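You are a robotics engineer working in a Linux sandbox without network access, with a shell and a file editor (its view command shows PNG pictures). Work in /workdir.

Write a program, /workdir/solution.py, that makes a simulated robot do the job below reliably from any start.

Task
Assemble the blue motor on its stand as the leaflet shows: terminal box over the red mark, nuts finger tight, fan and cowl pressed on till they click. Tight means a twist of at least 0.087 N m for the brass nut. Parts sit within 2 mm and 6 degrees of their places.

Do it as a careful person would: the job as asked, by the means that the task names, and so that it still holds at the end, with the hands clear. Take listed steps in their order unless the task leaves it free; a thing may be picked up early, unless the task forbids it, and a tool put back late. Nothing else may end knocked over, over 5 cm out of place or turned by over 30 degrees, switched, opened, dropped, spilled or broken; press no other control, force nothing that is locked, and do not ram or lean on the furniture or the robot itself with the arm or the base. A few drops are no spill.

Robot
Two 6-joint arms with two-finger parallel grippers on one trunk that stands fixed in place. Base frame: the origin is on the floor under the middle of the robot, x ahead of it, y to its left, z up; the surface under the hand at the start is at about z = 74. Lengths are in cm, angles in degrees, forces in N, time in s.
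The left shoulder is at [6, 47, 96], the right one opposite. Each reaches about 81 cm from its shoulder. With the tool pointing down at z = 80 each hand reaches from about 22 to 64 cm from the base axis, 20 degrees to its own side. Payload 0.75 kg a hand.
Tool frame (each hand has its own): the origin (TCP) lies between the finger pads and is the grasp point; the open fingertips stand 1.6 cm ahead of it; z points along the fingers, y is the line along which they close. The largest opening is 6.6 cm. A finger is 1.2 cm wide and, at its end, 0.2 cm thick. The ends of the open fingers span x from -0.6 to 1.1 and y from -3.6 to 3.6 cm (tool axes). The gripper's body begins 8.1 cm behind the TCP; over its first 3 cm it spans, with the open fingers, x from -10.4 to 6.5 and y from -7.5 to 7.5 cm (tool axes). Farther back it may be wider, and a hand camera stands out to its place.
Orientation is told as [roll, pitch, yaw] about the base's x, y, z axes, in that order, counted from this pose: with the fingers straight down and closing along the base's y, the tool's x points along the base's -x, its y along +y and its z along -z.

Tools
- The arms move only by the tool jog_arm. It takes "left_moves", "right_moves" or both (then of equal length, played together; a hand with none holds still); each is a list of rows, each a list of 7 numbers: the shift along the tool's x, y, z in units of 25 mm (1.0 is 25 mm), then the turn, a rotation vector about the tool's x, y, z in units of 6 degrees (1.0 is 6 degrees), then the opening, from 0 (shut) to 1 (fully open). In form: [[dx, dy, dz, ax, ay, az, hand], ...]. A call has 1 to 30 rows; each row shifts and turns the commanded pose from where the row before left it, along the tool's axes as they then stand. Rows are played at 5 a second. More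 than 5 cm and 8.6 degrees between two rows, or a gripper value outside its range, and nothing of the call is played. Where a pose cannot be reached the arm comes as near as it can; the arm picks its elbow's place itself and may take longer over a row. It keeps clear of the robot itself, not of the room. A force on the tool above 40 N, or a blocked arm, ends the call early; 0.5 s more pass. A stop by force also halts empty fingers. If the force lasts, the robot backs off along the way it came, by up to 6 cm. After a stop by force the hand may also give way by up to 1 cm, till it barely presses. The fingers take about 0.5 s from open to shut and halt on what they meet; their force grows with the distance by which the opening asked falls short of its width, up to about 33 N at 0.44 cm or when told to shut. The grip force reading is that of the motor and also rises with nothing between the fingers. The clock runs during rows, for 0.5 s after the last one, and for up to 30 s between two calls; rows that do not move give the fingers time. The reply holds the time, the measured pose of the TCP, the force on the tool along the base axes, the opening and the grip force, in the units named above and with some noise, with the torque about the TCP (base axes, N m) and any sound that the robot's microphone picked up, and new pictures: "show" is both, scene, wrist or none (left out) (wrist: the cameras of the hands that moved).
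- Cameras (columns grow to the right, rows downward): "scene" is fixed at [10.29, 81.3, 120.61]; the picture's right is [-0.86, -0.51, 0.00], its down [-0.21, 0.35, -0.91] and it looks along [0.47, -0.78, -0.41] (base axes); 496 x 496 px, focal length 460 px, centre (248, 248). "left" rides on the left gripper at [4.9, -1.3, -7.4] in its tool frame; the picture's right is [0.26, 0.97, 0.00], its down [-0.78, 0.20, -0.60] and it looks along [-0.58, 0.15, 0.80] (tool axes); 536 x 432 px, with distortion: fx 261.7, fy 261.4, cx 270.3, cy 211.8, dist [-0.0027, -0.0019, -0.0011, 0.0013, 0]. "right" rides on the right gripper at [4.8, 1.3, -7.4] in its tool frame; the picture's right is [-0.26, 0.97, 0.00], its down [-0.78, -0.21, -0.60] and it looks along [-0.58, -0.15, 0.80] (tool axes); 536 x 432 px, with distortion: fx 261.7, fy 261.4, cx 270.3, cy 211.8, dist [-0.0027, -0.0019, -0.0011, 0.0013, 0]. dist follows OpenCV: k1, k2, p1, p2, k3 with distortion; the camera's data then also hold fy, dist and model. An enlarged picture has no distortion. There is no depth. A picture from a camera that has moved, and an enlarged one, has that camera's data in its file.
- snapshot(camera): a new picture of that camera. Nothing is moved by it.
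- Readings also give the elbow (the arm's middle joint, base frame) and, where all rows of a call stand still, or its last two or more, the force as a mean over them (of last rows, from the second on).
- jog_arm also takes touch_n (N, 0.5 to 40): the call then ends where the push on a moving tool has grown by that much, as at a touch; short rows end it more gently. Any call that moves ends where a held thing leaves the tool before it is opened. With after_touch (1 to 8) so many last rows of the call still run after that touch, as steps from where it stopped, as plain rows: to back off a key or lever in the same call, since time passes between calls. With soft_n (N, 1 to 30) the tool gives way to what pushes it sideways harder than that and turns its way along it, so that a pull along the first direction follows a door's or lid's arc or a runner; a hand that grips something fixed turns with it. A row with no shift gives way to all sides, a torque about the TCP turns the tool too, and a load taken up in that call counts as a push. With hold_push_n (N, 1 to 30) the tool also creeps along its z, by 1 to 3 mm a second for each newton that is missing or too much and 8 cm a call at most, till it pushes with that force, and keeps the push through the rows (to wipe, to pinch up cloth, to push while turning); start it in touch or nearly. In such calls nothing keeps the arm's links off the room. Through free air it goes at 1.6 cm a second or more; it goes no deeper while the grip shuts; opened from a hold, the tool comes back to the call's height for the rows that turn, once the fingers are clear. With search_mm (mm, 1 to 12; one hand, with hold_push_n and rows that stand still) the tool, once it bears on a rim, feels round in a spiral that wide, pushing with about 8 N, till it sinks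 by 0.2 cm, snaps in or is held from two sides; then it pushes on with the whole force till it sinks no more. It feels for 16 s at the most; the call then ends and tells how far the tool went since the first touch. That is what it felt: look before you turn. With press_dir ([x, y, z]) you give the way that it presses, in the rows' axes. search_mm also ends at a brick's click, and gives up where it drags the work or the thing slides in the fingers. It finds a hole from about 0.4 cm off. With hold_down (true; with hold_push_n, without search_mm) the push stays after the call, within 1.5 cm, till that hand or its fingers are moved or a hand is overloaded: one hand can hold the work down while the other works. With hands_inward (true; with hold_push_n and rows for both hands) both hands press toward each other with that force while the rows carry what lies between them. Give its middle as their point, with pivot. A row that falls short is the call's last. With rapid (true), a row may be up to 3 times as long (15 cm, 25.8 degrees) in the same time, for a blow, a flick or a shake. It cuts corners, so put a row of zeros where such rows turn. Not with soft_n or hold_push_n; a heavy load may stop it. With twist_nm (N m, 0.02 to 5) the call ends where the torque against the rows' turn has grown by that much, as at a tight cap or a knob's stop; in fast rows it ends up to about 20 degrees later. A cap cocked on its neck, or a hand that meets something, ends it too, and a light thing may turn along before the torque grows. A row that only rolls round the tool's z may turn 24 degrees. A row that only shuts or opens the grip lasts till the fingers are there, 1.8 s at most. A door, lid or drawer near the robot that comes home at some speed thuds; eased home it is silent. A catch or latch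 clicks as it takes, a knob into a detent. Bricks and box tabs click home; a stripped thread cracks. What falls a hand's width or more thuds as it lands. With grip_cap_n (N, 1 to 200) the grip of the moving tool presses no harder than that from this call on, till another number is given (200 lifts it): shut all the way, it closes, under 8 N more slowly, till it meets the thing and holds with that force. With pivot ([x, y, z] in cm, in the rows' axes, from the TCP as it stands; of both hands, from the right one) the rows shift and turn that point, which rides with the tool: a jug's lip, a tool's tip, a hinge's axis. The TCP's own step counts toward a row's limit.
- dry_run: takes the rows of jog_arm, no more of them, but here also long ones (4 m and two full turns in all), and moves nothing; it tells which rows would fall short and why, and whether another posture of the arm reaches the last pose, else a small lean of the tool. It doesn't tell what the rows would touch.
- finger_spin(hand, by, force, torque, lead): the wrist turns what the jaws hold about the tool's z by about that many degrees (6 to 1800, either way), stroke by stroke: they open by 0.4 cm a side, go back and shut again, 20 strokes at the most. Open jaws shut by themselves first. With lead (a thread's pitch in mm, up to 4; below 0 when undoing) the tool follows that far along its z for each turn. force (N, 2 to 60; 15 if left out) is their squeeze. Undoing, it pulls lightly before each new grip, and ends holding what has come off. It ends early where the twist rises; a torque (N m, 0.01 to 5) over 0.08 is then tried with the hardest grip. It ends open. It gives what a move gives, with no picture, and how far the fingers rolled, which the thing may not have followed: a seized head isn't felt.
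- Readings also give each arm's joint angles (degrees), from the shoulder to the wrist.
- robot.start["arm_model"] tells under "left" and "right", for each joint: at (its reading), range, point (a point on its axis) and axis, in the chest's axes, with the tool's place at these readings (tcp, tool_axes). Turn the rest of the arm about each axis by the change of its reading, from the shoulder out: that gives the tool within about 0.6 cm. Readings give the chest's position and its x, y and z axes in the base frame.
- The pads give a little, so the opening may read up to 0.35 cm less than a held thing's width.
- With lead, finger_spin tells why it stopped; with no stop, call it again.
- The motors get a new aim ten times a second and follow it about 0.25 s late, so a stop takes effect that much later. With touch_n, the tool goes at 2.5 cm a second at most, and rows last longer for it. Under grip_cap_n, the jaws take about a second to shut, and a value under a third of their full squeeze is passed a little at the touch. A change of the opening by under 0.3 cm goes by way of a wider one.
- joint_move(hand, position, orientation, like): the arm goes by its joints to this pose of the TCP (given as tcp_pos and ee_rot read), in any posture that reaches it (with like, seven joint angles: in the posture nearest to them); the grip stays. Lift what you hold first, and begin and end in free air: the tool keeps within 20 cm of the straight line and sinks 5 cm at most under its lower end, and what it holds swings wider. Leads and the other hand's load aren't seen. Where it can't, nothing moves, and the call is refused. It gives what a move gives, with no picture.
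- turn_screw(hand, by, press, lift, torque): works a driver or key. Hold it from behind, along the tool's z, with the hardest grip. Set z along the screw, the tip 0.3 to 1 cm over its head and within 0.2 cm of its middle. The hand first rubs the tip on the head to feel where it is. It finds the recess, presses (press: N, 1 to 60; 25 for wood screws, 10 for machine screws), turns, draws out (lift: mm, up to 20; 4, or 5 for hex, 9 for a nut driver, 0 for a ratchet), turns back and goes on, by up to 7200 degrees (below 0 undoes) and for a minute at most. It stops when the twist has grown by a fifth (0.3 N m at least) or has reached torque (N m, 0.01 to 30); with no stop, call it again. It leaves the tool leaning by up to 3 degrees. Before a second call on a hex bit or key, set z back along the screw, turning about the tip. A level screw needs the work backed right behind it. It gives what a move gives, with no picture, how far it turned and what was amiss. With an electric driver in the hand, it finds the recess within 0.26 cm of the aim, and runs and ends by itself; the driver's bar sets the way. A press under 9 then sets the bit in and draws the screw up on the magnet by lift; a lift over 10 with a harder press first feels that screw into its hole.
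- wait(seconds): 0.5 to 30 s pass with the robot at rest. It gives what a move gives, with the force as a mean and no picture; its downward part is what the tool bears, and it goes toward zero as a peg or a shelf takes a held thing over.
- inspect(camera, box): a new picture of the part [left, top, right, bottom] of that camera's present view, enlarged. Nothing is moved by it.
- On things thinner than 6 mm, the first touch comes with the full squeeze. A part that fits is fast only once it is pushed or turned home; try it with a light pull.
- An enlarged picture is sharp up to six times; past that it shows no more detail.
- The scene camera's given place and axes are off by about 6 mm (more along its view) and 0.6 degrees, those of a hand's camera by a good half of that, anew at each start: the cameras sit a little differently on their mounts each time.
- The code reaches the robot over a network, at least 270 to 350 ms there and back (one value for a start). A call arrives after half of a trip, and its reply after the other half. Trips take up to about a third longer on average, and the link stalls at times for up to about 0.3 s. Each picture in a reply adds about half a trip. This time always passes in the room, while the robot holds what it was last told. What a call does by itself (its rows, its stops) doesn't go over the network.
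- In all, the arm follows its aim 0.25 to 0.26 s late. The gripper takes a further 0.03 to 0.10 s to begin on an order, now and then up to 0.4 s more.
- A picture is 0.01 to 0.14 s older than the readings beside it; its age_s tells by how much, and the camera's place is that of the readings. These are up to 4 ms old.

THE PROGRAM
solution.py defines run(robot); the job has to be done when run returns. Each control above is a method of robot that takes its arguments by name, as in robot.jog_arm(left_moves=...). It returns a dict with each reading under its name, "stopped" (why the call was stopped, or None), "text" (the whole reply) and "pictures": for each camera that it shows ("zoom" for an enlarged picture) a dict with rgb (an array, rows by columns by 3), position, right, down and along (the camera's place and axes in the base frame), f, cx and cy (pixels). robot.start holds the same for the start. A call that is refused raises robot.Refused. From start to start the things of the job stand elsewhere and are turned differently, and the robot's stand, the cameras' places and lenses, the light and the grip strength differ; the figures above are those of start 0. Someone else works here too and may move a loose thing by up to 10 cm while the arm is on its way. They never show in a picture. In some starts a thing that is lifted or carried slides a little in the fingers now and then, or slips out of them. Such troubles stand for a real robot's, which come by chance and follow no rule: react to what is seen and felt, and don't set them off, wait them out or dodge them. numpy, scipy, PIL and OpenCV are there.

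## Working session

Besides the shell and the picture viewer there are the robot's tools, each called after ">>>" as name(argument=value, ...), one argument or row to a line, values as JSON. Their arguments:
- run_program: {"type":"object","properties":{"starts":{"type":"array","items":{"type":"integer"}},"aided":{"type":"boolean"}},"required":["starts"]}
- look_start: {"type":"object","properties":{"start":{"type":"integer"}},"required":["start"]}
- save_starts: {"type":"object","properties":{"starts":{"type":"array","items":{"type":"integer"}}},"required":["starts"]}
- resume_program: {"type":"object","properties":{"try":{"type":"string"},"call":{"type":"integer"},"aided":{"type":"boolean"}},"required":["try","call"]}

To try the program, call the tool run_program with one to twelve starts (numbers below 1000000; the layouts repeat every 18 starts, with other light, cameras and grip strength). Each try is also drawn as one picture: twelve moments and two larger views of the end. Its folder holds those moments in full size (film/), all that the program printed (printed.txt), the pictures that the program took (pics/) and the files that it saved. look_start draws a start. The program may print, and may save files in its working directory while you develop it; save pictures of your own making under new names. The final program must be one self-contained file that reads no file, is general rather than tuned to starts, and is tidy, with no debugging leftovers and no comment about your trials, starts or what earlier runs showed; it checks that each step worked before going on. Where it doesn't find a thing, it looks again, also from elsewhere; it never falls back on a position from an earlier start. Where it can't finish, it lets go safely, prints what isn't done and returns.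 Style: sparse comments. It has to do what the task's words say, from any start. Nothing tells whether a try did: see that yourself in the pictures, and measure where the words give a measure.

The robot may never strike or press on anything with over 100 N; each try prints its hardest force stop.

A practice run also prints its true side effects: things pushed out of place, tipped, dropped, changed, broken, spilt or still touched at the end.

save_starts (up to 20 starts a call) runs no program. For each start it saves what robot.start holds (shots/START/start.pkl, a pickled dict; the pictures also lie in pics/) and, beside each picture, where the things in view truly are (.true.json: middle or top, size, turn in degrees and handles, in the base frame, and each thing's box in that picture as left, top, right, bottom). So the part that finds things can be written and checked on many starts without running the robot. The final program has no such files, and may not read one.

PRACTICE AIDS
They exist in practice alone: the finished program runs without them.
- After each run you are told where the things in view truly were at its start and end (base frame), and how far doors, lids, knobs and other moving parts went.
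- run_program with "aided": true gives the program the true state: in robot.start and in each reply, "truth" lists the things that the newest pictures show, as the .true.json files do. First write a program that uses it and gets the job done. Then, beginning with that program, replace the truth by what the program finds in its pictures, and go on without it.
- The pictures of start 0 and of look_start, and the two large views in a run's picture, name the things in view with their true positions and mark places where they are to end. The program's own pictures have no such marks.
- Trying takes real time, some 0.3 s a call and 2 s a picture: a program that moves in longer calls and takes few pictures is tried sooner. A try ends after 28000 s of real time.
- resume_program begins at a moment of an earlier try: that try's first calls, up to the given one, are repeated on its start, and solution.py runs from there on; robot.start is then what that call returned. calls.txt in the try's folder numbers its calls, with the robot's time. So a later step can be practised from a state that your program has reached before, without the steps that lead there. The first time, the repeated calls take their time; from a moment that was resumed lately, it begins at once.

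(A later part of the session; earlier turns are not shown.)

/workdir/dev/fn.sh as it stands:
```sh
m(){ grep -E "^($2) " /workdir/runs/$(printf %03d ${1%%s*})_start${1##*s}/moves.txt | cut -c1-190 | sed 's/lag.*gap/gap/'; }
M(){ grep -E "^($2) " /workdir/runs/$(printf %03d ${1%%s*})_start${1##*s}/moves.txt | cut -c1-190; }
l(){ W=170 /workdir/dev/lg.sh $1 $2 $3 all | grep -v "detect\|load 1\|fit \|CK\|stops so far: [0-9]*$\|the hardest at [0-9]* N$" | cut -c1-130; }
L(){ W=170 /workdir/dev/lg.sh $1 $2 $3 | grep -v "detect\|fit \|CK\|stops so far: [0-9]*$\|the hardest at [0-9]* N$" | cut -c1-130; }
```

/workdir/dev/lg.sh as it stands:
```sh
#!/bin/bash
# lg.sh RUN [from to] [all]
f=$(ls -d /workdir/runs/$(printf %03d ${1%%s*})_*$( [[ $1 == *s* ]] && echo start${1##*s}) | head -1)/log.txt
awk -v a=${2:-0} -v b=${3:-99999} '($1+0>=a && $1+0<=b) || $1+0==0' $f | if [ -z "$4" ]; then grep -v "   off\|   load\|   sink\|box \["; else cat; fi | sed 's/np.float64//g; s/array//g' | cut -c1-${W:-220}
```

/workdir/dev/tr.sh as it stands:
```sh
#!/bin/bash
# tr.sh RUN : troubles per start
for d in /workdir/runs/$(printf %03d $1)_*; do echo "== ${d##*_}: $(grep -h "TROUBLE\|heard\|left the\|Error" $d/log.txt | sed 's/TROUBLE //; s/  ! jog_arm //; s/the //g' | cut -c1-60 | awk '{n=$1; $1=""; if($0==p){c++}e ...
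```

```bash
cd /workdir && cat src/d_arm.py src/f_move.py
```

```text
# ---------------------------------------------------------------- the arms

POINT_DOWN = np.diag([-1.0, 1.0, -1.0])
ELBOW = np.array([5.955, 0, 30.0])
FOREARM, WRIST, WIDEST = 30.0, 19.975, 6.6
TIP, END = np.array([0.3, 0, 1.4]), np.array([0.25, 0, 1.58])
DRAG = 2.5  # the upward force that the joints' friction shows while the tool sinks freely
STRENGTH = 120.0  # the moment, in kg cm, that a shoulder raises with ease
JOINT_LOW = np.array([-120, -80, 10, -110, 12, -166])
JOINT_HIGH = np.array([120, 66.5, 165, 110, 122, 166])


class Trouble(Exception):
    """A step did not work out. The graver it is, the less often the step is tried again."""

    def __init__(self, what, gravity=1):
        super().__init__(what)
        self.gravity = gravity


def attitude(yaw, lean):
    """Fingers down, their tips swung forward by lean about the line along which they close."""
    return rot_z(yaw) @ rot_y(-lean) @ POINT_DOWN


def weight_of(load):
    return load.kind.weight if load else 0.0


def longest_stretch(weight):
    """How far the wrist may be from the shoulder; a straighter arm would stop on its own friction."""
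    return 59.3 - 1.2 * weight


class Hand:
    """Kinematics, readings and motion of one arm. Poses are true ones unless they are called read or aim."""

    def __init__(self, robot, name, errors):
        self.robot, self.name, self.errors = robot, name, errors
        self.side = 1 if name == 'right' else -1
        self.shoulder = np.array([6, -47 * self.side, 96.0])
        self.take(robot.start)
        self.mount = inv(self.forward(self.q)) @ View(robot.start['pictures'][name]).read
        self.aim, self.drift = self.forward(self.q), math.inf
        self.opening, self.way = 1.0, np.zeros(6)
        self.load = self.grip = self.taken = None
        self.clicks = 0

    def forward(self, q):
        upper = rot_z(self.side * q[0]) @ rot_y(q[1])
        fore = upper @ rot_y(q[2])
        R = fore @ rot_z(self.side * q[3]) @ rot_y(q[4]) @ rot_z(self.side * q[5])
        return frame(self.shoulder + upper @ ELBOW + fore[:, 2] * FOREARM + R[:, 2] * WRIST, R)

    def wrist(self, T):
        return T[..., :3, 3] - WRIST * T[..., :3, 2] - self.shoulder

    def stretch(self, T):
        return np.linalg.norm(self.wrist(T), axis=-1)

    def inverse(self, T):
        """The joint angles for a pose, or for a stack of poses."""
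        w, full = self.wrist(T), self.stretch(T)
        a, crook = norm(ELBOW), math.atan2(ELBOW[0], ELBOW[2])
        d = np.clip(full, 1, a + FOREARM - 0.01)
        bend = np.arccos((d * d - a * a - FOREARM ** 2) / (2 * a * FOREARM)) + crook
        lift = np.arccos(w[..., 2] / full) - np.arccos((d * d + a * a - FOREARM ** 2) / (2 * a * d)) - crook
        yaw = np.arctan2(w[..., 1], w[..., 0])
        cy, sy, cp, sp = (f(angle)[..., None] for angle in (yaw, lift + bend) for f in (np.cos, np.sin))
        out, y, up = cy * T[..., 0, :] + sy * T[..., 1, :], cy * T[..., 1, :] - sy * T[..., 0, :], T[..., 2, :]
        x, z = cp * out - sp * up, sp * out + cp * up
        return np.degrees(np.stack([self.side * yaw, lift, bend, self.side * np.arctan2(y[..., 2], x[..., 2]),
                                    np.arccos(np.clip(z[..., 2], -1, 1)), self.side * np.arctan2(z[..., 1], -z[..., 0])], -1))

    def reaches(self, T, stretch=59.6):
        q = self.inverse(T)
        return (self.stretch(T) < stretch) & (T[..., 0, 3] > 21) & ((q > JOINT_LOW) & (q < JOINT_HIGH)).all(-1)

    def leaned_to_reach(self, T, stretch=59.9, before=None):
        """T, with the tool leaned about its tip as far as reaching it needs, and not rolled past the last joint's end."""
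        axis, roll = unit(np.cross(T[:3, 3] - self.shoulder, UP)), self.inverse(T if before is None else before)[5]
        for lean in sorted(range(-70, 70), key=abs):
            leaned = nudged(T, np.r_[0, 0, 0, axis * lean])
            rolled = roll + wrap(self.inverse(leaned)[5] - roll)
            leaned = leaned @ frame(R=rot_z(self.side * (np.clip(rolled, -165.9, 165.9) - rolled)))
            if self.reaches(leaned, stretch):
                return leaned
        raise Trouble(f'the {self.name} arm does not reach there')

    def jacobian(self, q):
        T = self.forward(q)
        return np.array([gap_to(T, self.forward(q + d)) for d in np.eye(6) * 0.01]).T * 100

    def joints_at(self, read, q):
        """Sharpens the coarsely told joint angles with the finely told pose."""
        weights = np.array([150, 150, 150, 30, 30, 30])[:, None]
        J = self.jacobian(q) * weights
        return q + np.linalg.solve(J.T @ J + np.eye(6) * 100, J.T @ (gap_to(self.forward(q), read) * weights[:, 0]))

    def take(self, reply):
        key = self.name + '_'
        R = Rotation.from_euler('xyz', reply[key + 'ee_rot'], degrees=True).as_matrix() @ POINT_DOWN
        self.q = self.joints_at(frame(reply[key + 'tcp_pos'], R), np.delete(reply[key + 'joint angles'], 2))
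        self.gap = reply[key + 'finger_gap']
        self.force = np.array(reply.get(key + 'mean force', reply[key + 'force']))
        self.torque = np.array(reply[key + 'wrist_torque'])

    def play_of(self, q, errors=None):
        """True less read joint angles: fixed offsets, sag under the arm's weight, and what was last seen on top."""
        e = self.errors if errors is None else errors
        upper, fore, tool = np.sin(np.radians([q[1] + 11, q[1] + q[2], q[1] + q[2] + q[4]]))
        return e[:6] + e[15:21] + [0, e[12] * (upper + 0.7 * fore - 1.3), e[13] * (fore - 1), 0, e[14] * tool, 0]

    def tool(self, q=None, errors=None):
        q = self.q if q is None else q
        return self.forward(q + self.play_of(q, errors))

    def eye(self, errors=None):
        """The camera in the tool's frame."""
        return nudged(self.mount, (self.errors if errors is None else errors)[6:12])

    def joints_for(self, T):
        q = self.inverse(T)
        return q - self.play_of(q)

    def send(self, aims, **options):
        """Plays the aims as rows and tells why the arm stopped early, if it did."""
        rows, ends, at = [], [], self.aim
        for aim in aims:
            move, start = gap_to(at, aim), at
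            n = max(1, math.ceil(norm(move[:3]) / 4.5), math.ceil(norm(move[3:]) / (25.4 if options.get('rapid') else 8.4)))
            for i in range(1, n + 1):
                end = nudged(start, move * i / n)
                step = inv(at) @ end
                rows.append([*map(float, step[:3, 3] / 2.5), *map(float, rotvec(step) / 6), float(self.opening)])
                ends.append(end)
                at = end
        for first in range(0, len(rows), 30):
            batch = rows[first:first + 30]
            reply = self.robot.jog_arm(**{self.name + '_moves': batch}, **options)
            self.take(reply)
            self.clicks += len(re.findall('heard:.*snap', reply['text'])) - len(re.findall('heard:.*pop', reply['text']))
            self.drift += 1
            self.aim = ends[first + len(batch) - 1]
            why = reply['stopped'] or next((key for key in reply if 'out of reach' in key), None)
            if why:
                self.aim, self.drift = self.forward(self.q + self.lead(self.q, 0)), math.inf
            if self.load and (self.gap < 0.15 or 'left the tool' in str(why)):
                self.take(self.robot.wait(seconds=1))
                raise Trouble(f'the {self.load.kind.name} has slipped')
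            if why:
                return why
        return None

    def resync(self):
        """Makes the commanded pose a known one again; only for free air."""
        angles = Rotation.from_matrix(self.aim[:3, :3] @ POINT_DOWN).as_euler('xyz', degrees=True)
        try:
            self.take(self.robot.joint_move(hand=self.name, position=self.aim[:3, 3].tolist(),
                                            orientation=angles.tolist(), like=np.insert(self.q, 2, 0).tolist()))
            self.drift = 0
        except self.robot.Refused:
            pass

    def lead(self, q, way):
        """How far the aims have to run ahead of joints that turn this way, against sag and friction."""
        weight = weight_of(self.load)
        sag = np.array([0, 0.75 + 0.01 * q[1] + 1.6 * weight, 0.45 + weight ** 2, 0, 0.15 + 0.3 * weight ** 2, 0])
        return way * np.array([0.09, 0.5 + 0.01 * q[1] + 0.4 * weight, 0.45 + 0.3 * weight ** 2, 0.15, 0.2, 0.2]) - sag

    def moment(self, T, weight, centre=0 * UP):
        """What the shoulder bears at T, in kg cm, with a weight at that point of the tool."""
        wrist, tool, load = (np.linalg.norm((T @ frame(point))[..., :2, 3] - self.shoulder[:2], axis=-1)
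                             for point in (-WRIST * UP, 0 * UP, centre))
        elbow = norm(ELBOW) * np.sin(np.radians(self.inverse(T)[..., 1] + 11))
        return 0.8 * elbow + 1.01 * wrist + 0.36 * tool + weight * load

    def lifts(self, T, load, reserve=0.0):
        return self.moment(T, load.kind.weight, carry(load.local, UP * load.kind.height / 2)) < STRENGTH - reserve

    def stalled(self, T, load):
        return weight_of(load) > 0.5 and not self.lifts(T, load)

    def spared(self, poses, load):
        """The poses, moved outward wherever the shoulder is too loaded to rise, so that the elbow lifts alone."""
        result = poses[:1]
        for T in poses[1:]:
            lift = self.inverse(result[-1])[1]
            if self.inverse(T)[1] < lift and self.stalled(result[-1], load):
                elbow, wrist = rot_y(lift) @ ELBOW, self.wrist(T)
                reach = elbow[0] + math.sqrt(max(FOREARM ** 2 - (wrist[2] - elbow[2]) ** 2, 0))
                T = shifted(T, unit(wrist * [1, 1, 0]) * (reach - norm(wrist[:2])))
            result.append(T)
        return result

    def follow(self, poses, **options):
        aims, last = [], self.q
        for wanted, T in zip(poses, self.spared([self.tool(), *poses], self.load)[1:]):
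            q = self.joints_for(T)
            self.way = np.where(np.abs(q - last) > 0.05, np.sign(q - last), self.way)
            self.way[1] *= T is wanted
            aims.append(self.forward(q + self.lead(q, self.way)))
            last = q
        return self.send(aims + aims[-1:], **options)

    def line_to(self, T, step=0.5, **options):
        start = self.tool()
        way = gap_to(start, T)
        n = int(max(norm(way[:3]) / step, norm(way[3:]) / 3)) + 1
        return self.follow([nudged(start, way * i / n) for i in range(1, n + 1)], **options)

    def allowance(self, move):
        """The shift of the aim that takes up most of the joints' slack and moves the tool by this much."""
        J, weight, middle = self.jacobian(self.q), weight_of(self.load), self.lead(self.q, 0)
        into, lag = np.linalg.inv(J), self.inverse(self.aim) - self.q - middle
        lag -= 0.8 * (weight < 0.5) * into[:, 3:] @ np.linalg.solve(into[3:, 3:], lag[3:])
        band = self.lead(self.q, np.array([1, 0.8, 0.55, 0.5, 0.4, 1])) - middle
        low, high, total = np.minimum(-band - lag, 0), np.maximum(band - lag, 0), np.zeros(3)
        # A tilt for which the shoulder has to rise would let the tool drop till the friction there gives.
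        shift = move[:3] + 0.8 * J[:3, 1] * np.clip(into[1, 3:5] @ move[3:5], low[1], 0)
        stalled = self.stalled(self.tool(), self.load)
        low[1] *= not stalled
        for _ in range(60):
            asked = into[:, :3] @ total
            slack = np.clip(0.6 * J[:3] @ np.clip(asked, low, high), -0.9, 0.9)
            total += 0.2 * (shift + slack + stalled * J[:3, 1] * np.clip(asked[1], -2, 0) - total)
        return total

    def slide(self, shift, step=0.2, turn=np.zeros(3), about=TIP, **options):
        """Shifts the tool, sideways first. Small turns are carried out in lumps, so most slides have none."""
        parts = np.linspace(0, 1, max(2, math.ceil(norm(shift) / step)) + 1)[1:]
        start, back = self.aim @ frame(about), frame(-about)
        moves = [np.r_[shift, turn] * np.minimum(np.array([2, 2, 1, 2, 2, 2]) * u, 1) for u in (*parts, 1)]
        return self.send([nudged(start, np.r_[self.allowance(move), move[3:]]) @ back for move in moves], **options)

    def lower(self, point, goal, within, askew):
        """Brings a point of the tool down to where it is at the goal, in ever shorter legs, steering on the readings."""
        free = self.force[2]
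        for _ in range(9):
            off = gap_to(self.tool() @ frame(point), goal @ frame(point))
            log('   off', rot_z(-heading(goal[:3, 3] - self.shoulder)) @ off[:3], off[3:], self.force[2])
            if self.force[2] > max(free + 7, 7 - 3 * weight_of(self.load)) or off[2] > 0.2:
                break
            if off[2] > -0.12 and norm(off[:2]) < within:
                break
            far, hinge = off[2] < -0.45, self.jacobian(self.q)[3:, 1]
            if self.stalled(self.tool(), self.load):
                off[3:] -= hinge * min(off[3:] @ hinge, 0.5)  # a tilt that needs the shoulder to rise is put up with
            shift = np.r_[0.85 * off[:2], min(off[2] * (0.6 if far else 0.9), 0)]
            if self.slide(shift, turn=off[3:] * (far and norm(off[3:]) > askew), about=point):
                break
        return carry(goal, point) - carry(self.tool(), point)

    def home_in(self, point, goal, within, askew=math.inf):
        """Lowers the tool to the goal, and does it over again from a little higher if it ends beside it."""
        for _ in range(2):
            off = self.lower(point, goal, within, askew)
            if norm(off[:2]) < within:
                return off
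            if self.stalled(self.tool(), self.load):
                self.slide(UP * (off[2] + 0.6))
            else:
                self.line_to(shifted(self.tool(), UP * 1.0))
        return self.lower(point, goal, within, askew)

    def sink(self, point, goal, push, steer=False):
        """Lets a point of the tool down to the goal's height, or till it presses with that force or a click is heard."""
        clicks, push = self.clicks, push + DRAG - 5 * weight_of(self.load)
        for _ in range(25):
            off, missing = goal - carry(self.tool(), point), push - self.force[2]
            log('   sink', off, self.force)
            if off[2] > -0.08 or missing < 0 or self.clicks > clicks:
                break
            leg = np.clip(min(-off[2], missing / 8), 0.2, 0.3 if steer else 1.0)
            if self.slide(np.r_[0.6 * steer * off[:2], -leg], 0.3):
                break

    def stir(self, radius):
        """Circles from the wrist out to the radius and back, so that a part that rests on a rim slips in."""
        turns, wrist, most = np.linspace(0, 1, 25)[1:], self.aim @ frame(-WRIST * UP), math.degrees(radius / WRIST) + 0.15
        self.send([wrist @ frame(R=rot(rot_z(1440 * u)[:, 0] * most * math.sin(math.pi * u) ** 0.5)) @ frame(WRIST * UP)
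                   for u in (*turns, 1)])

    def rise(self, height):
        self.line_to(self.leaned_to_reach(shifted(self.tool(), UP * height), 60.2))

    def set_gap(self, gap):
        self.opening = float(np.clip(gap / WIDEST, 0, 1))
        self.send([self.aim])

    def shut(self, force=200):
        self.opening = 0.0
        self.send([self.aim], grip_cap_n=force)


# ---------------------------------------------------------------- getting about

OVERHEAD = BENCH + 16.5


def distance_to_cylinders(points, cylinders):
    x, y, radius, z0, z1 = cylinders.T
    out = np.hypot(points[:, 0:1] - x, points[:, 1:2] - y) - radius
    over = np.maximum(points[:, 2:3] - z1, z0 - points[:, 2:3])
    return np.where((out > 0) & (over > 0), np.hypot(out, over), np.maximum(out, over))


def lowest(T, load):
    points = [FINGER_POINTS[:8] + [0, 3.3, 0], FINGER_POINTS[:8] - [0, 3.5, 0], BODY_CORNERS]
    if load:
        points.append(carry(load.local, load.kind.cloud))
    return carry(T, np.concatenate(points))[:, 2].min()


def climb(hand, T, level, load):
    """Poses from T straight up, till all of the hand and its load is above the level."""
    poses, lift, weight = [T], 0, weight_of(load)
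    stretch = max(min(hand.stretch(T) + 0.3, 60.3), longest_stretch(weight) + 0.6 - weight / 2)
    while lowest(poses[-1], load) < level:
        lift += min(1 + lift / 2, 3 - 2 * weight, level + 0.2 - lowest(poses[-1], load))
        poses.append(hand.leaned_to_reach(shifted(T, UP * lift), stretch, poses[-1]))
    return poses


def route(hand, start, goal, load):
    """The way up, and the way across and down again; a short way is taken at the height of its ends."""
    way = gap_to(start, goal)
    level = max(lowest(start, load), lowest(goal, load)) - 0.3 if norm(way[:2]) < 2.5 and norm(way[3:]) < 8 else OVERHEAD
    for extra in (0, 2, 4, 6):
        up, down = climb(hand, start, level + extra, load), climb(hand, goal, level + extra, load)
        a, b = hand.inverse(hand.spared(up, load)[-1]), hand.inverse(down[-1])
        steps = int(np.abs((b - a) / [3, 4, 5, 7, 7, 7]).max() * (1 + 1.5 * weight_of(load))) + 2
        across = [hand.forward(q) for q in np.linspace(a, b, steps)[1:-1]]
        if all(lowest(T, load) > level - 0.7 for T in across):
            break
    return up[1:], across + down[::-1]


class Mover(World):
    """Moves the hands between places without meeting anything."""

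    def travel(self, hand, goal, gap=None):
        """Goes up, across and down to the goal. The fingers take a new gap only once they are up and clear."""
        for _ in range(2):
            up, onward = route(hand, hand.tool(), goal, hand.load)
            stale = hand.drift > 20 and not weight_of(hand.load) and lowest(onward[0], hand.load) > OVERHEAD - 1
            why = None
            if up and (gap or stale):
                why, up = hand.follow(up), []
            if stale and not why:
                hand.resync()
            if gap and not why:
                hand.opening = min(1.0, gap / WIDEST)
            why = why or hand.follow(up + onward)
            self.forget_play(hand)
            if not why and norm(gap_to(hand.tool(), goal)[:3]) < 2:
                return
        raise Trouble(f'the {hand.name} arm does not get there')

    def park(self, hand):
        spot = frame(hand.shoulder + [27, 6 * hand.side, 5], attitude(13 * hand.side, 0))
        if norm(hand.tool()[:3, 3] - spot[:3, 3]) > 3:
            self.travel(hand, spot)

    def use(self, hand):
        for other in self.hands.values():
            if other is not hand:
                self.park(other)
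        return hand

    def nearest_hand(self, point):
        return min(self.hands.values(), key=lambda hand: norm(hand.shoulder[:2] - point[:2]))

    def face(self, hand, point, distance=24.0, lean=0.0, turn=0.0, roll=0.0):
        """Goes to where the hand's camera looks at a point from above everything else."""
        eye, yaw = hand.eye(), heading(point - hand.shoulder)
        for more in range(0, 60, 4):
            R = rot_z(yaw) @ rot_y(-more) @ attitude(turn, lean) @ rot([roll, 0, 0])
            T = frame(point - R @ carry(eye, [0, -0.25 * distance, 0.97 * distance]), R)
            T = shifted(T, [max(0, 24 - T[0, 3]), 0, max(0, OVERHEAD + 0.3 - lowest(T, hand.load))])
            if hand.reaches(T):
                return self.travel(self.use(hand), T, None if hand.load else WIDEST)
        raise Trouble(f'the {hand.name} arm cannot look there')
```

```bash
cd /workdir && cat dev/raw.py | head -30; python dev/raw.py 57s209 129,131,165,378,416 3 420; ls /tmp/a.png; . dev/fn.sh;  L 57s209 417 760 | grep -v "^[0-9]* bring\|FOUND" | cut -c1-120 | head -60
```

```text
"""raw.py run n1,n2 [cols] [w] [crop] -> raw pictures"""
import sys,glob,pickle
sys.path.insert(0,'/workdir/dev'); from ld import *
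a=sys.argv[1:]; d=glob.glob('/workdir/runs/%03d_*%s'%(int(a[0].split('s')[0]),'start'+a[0].split('s')[1] if 's' in a[0] else ''))[0]; L=pickle.load(open(d+'/log.pkl','rb')); F=picfiles(d,L)
ims=[]
for n in map(int,a[1].split(',')):
    im=np.array(Image.open(F[n]).convert('RGB')); im=(255*(im/255.)**.7).astype(np.uint8)
    if len(a)>4:
        c=float(a[4]); H,W=im.shape[:2]; im=im[int(H*(1-c)/2):int(H*(1+c)/2),int(W*(1-c)/2):int(W*(1+c)/2)].copy()
    ims.append(lab(im,n))
mont(ims,'/tmp/a.png',int(a[2]) if len(a)>2 else 3,int(a[3]) if len(a)>3 else 450)
/tmp/a.png
417 legs [('right', ([34.65,  4.53]), 175), ('left', ([34.65,  4.53]), 175)] ['end shield']
417 plan end shield 0.17 right 0.00 [ 32.89 -17.32  74.13]
428 gap 3.54 for 3.60
430 taken [ 0.11  0.02 -0.07  0.14 -0.82  0.39] [ 1.4  1.4 -6.4]
440 legs [('right', ([34.65,  4.53]), 175), ('left', ([34.65,  4.53]), 175)] []
449 gap 2.08 for 2.15
455 legs [('right', ([34.51,  5.7 ]), -171), ('left', ([34.51,  5.7 ]), -171)] []
466 gap 4.15 for 4.15
469 legs [('left', ([34.97,  5.68]), -172)] []
469 plan stator 0.00 left 19.64 [0. 0. 0.]
479 gap 4.19 for 4.15
481 taken [-0.27  0.07  0.03 -0.08 -0.5   1.84] [  2.1  -2.3 -15.7]
502 down [-0.1   0.01  0.82] 0.80
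505 SITS stator 0 0.37 0.94 0.68
509 SITS stator 0 0.40 0.97 0.86
518 plan bearing 0.33 left 0.00 [0.   0.   6.37]
526 gap 2.47 for 2.60
528 taken [-0.01  0.    0.11 -0.22 -0.35  0.11] [ 0.3 -0.3 -4.1]
544 down [ 0.01  0.   -0.07] 0.10
547 SITS bearing 0 0.83 0.74 0.79
548 plan end shield 2.92 right 0.00 [34.39  0.7  74.13]
559 gap 3.54 for 3.60
561 taken [ 0.09  0.01  0.02 -0.17 -0.53 -0.13] [-0.2  0.  -6.4]
570 plan end shield 0.36 left 0.00 [0.   0.   6.38]
581 gap 3.54 for 3.60
583 taken [-0.07 -0.    0.07  0.31 -1.29 -0.17] [ 1.2 -1.5 -5. ]
599 down [-0.07 -0.    0.3 ] 0.00
602 down [-0.06 -0.02  0.28] 0.00
604 down [ 0.01 -0.08  0.27] 0.00
606 down [ 0.01 -0.05  0.26] 0.00
623 down [0.01 0.   0.49] 0.00
625 down [-0.01 -0.01  0.37] 0.00
643 down [ 0.01 -0.03  0.36] 0.00
644 TROUBLE the end shield does not go on
661 down [ 0.02 -0.03  0.37] 0.00
663 down [ 0.03 -0.05  0.35] 0.00
679 down [ 0.   -0.04  0.43] 0.00
682 down [ 0.03 -0.03  0.34] 0.00
684 down [ 0.03 -0.05  0.33] 0.00
703   ! jog_arm stopped in row 10 (left hand): the held thing left the tool; the commanded pose is now the measured one
704 TROUBLE the end shield has slipped
751 TROUBLE the end shield was not found
753 SITS end shield 0 0.00 0.60 0.00
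756 SITS end shield 0 0.54 0.99 0.91
757 plan washer 1.45 left 0.00 [-3.68 -3.68  7.18]
```

View /tmp/a.png

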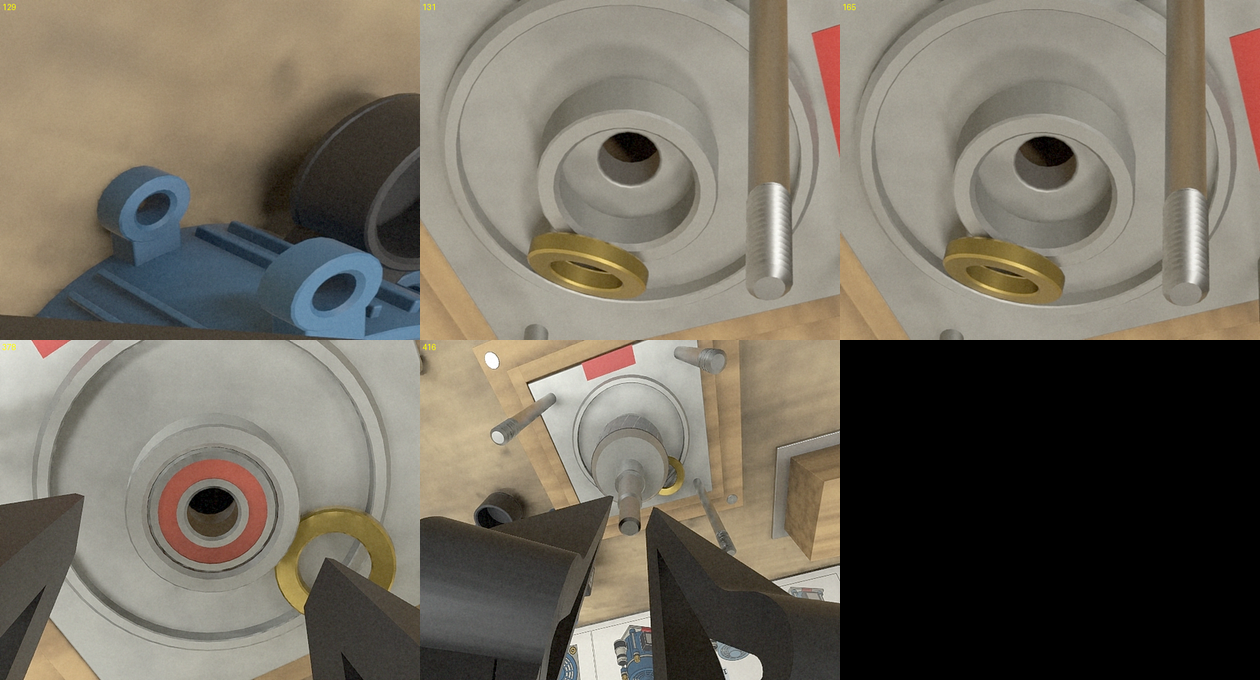

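```bash
cd /workdir && for r in 53 54 55 57; do echo "#### $r"; W=330 dev/tr.sh $r | sed 's/stopped in row [0-9]* (\(.\)[a-z]* hand): held thing left tool[^|]*/LEFT-\1 /g' | grep -v ": $"; done
```

```text
#### 53
== start101:  | 171 end shield is no longer where it was | 923 heard: snap(x2)
== start102:  | 1026 heard: snap(x2) | 1086 capacitor is no longer where it was(x2)
== start103:  | 136 fingers missed rotor | 512 washer does not go on(x2) | 681 LEFT-l | 682 washer has slipped | 1300 heard: snap(x2)
== start105:  | 172 end shield is no longer where it was | 212 heard: thud, thud | 339 end shield was not found(x2)
== start106:  | 145 fingers missed rotor(x10)
== start107:  | 214 LEFT-l | 215 stator has slipped | 265 stator was not found(x2)
== start108:  | 239 stator has been moved(x10)
== start90:  | 150 left arm does not get there(x3) | 192 stator has been moved(x10)
== start91:  | 224 stator is not seen in fingers | 227 right arm does not get there(x3) | 232 stops so far: 5, hardest at 40 N / stopped in row 6 (rig | 233 stator has slipped | 288 stator was not found
== start92:  | 977 heard: snap(x2)
== start96:  | 211 stator is no longer where it was | 311 LEFT-l | 312 end shield has slipped | 360 heard: thud / stopped in row 8 (left hand): held thing l | 361 washer has slipped | 417 heard: thud / stopped in row 14 (left hand): held thing | 418 washer has slipped | 915 heard: snap(x2)
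== start98:  | 191 stator sits badly in fingers | 193 stops so far: 1, hardest at 40 N / stopped in row 5 (rig | 194 stator has slipped | 244 stator was not found | 873 stops so far: 1, hardest at 40 N / stopped in row 10 (le | 874 fan has slipped | 904 heard: snap / stops so far: 1, hardest at 40 N(x2)
#### 54
== start109:  | 687 heard: thud | 695 a nut is not seen on its rod | 917 nut cannot be reached(x4)
== start111:  | 1023 heard: snap(x2)
== start116:  | 816 heard: snap(x2)
== start117:  | 1017 heard: snap(x2)
== start118:  | 175 stator has been moved | 291 washer sits badly in fingers | 442 washer is no longer where it was(x2) | 932 heard: snap(x2)
== start123:  | 1052 heard: snap(x2)
== start124:  | 918 nut is no longer where it was | 1076 heard: snap(x2)
== start125:  | 222 stator is no longer where it was | 877 heard: snap(x2)
== start126:  | 520 washer sits badly in fingers | 530 washer cannot be reached(x3)
== start127:  | 944 heard: snap(x2)
== start142:  | 157 fingers missed rotor(x2) | 1087 heard: snap(x2)
== start144:  | 604 washer sits badly in fingers | 616 washer cannot be reached(x3)
#### 55
== start145:  | 1003 heard: snap(x2)
== start146:  | 953 heard: snap(x2)
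== start148:  | 324 LEFT-r | 325 end shield has slipped | 358 end shield is no longer where it was | 370 LEFT-l | 371 end shield has slipped | 895 heard: snap(x2)
== start149:  | 502 fingers missed nut | 851 nut is no longer where it was | 1008 heard: snap(x2)
== start150:  | 856 heard: snap(x2)
== start151:  | 932 nut does not go on(x2) | 1337 heard: snap(x2)
== start157:  | 1159 heard: snap(x2)
== start158:  | 340 washer is no longer where it was(x2) | 364 washer sits badly in fingers(x2) | 393 LEFT-r | 394 washer has slipped | 1012 heard: snap(x2)
== start160:  | 1047 heard: snap(x2)
== start162:  | 264 rotor does not go on | 264 there is no room for rotor(x9)
== start180:  | 148 left arm does not get there | 256 rotor does not go on | 258 left arm does not get there(x5) | 303 rotor sits badly in fingers | 303 there is no room for rotor(x2)
== start198:  | 194 rotor has been moved | 1326 heard: snap(x2)
#### 57
== start199:  | 926 heard: snap(x2)
== start201:  | 417 washer is no longer where it was(x6) | 1109 heard: snap(x2)
== start203:  | 212 stator has swung in fingers | 1086 heard: snap(x2)
== start205:  | 246 stator is no longer where it was | 1037 heard: snap(x2)
== start207:  | 1010 heard: snap(x2)
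== start208:  | 184 stator has been moved | 203 stator has swung in fingers | 490 washer sits badly in fingers | 1072 heard: snap(x2)
== start209:  | 87 LEFT-l | 88 spacer ring has slipped | 127 spacer ring was not found | 204 LEFT-l | 205 bearing has slipped | 644 end shield does not go on | 703 LEFT-l | 704 end shield has 
== start211:  | 1003 heard: snap(x2)
== start213:  | 489 LEFT-l | 490 washer has slipped | 493 heard: thud | 609 washer was not found(x2)
== start214:  | 961 a nut is not tight(x3) | 1088 heard: snap(x2)
== start216:  | 138 rotor has been moved | 253 stator is no longer where it was | 359 LEFT-r | 360 end shield has slipped | 493 washer sits badly in fingers | 493 there is no room for washer(x2) | 495 washer sits badly in fingers | 496 there is no room for washer | 498 washer sits badly in fi
== start234:  | 134 rotor has been moved | 461 LEFT-l | 462 washer has slipped(x2) | 534 washer sits badly in fingers | 883 nut is no longer where it was | 1592 LEFT-l | 1630 heard: snap(x2)
```

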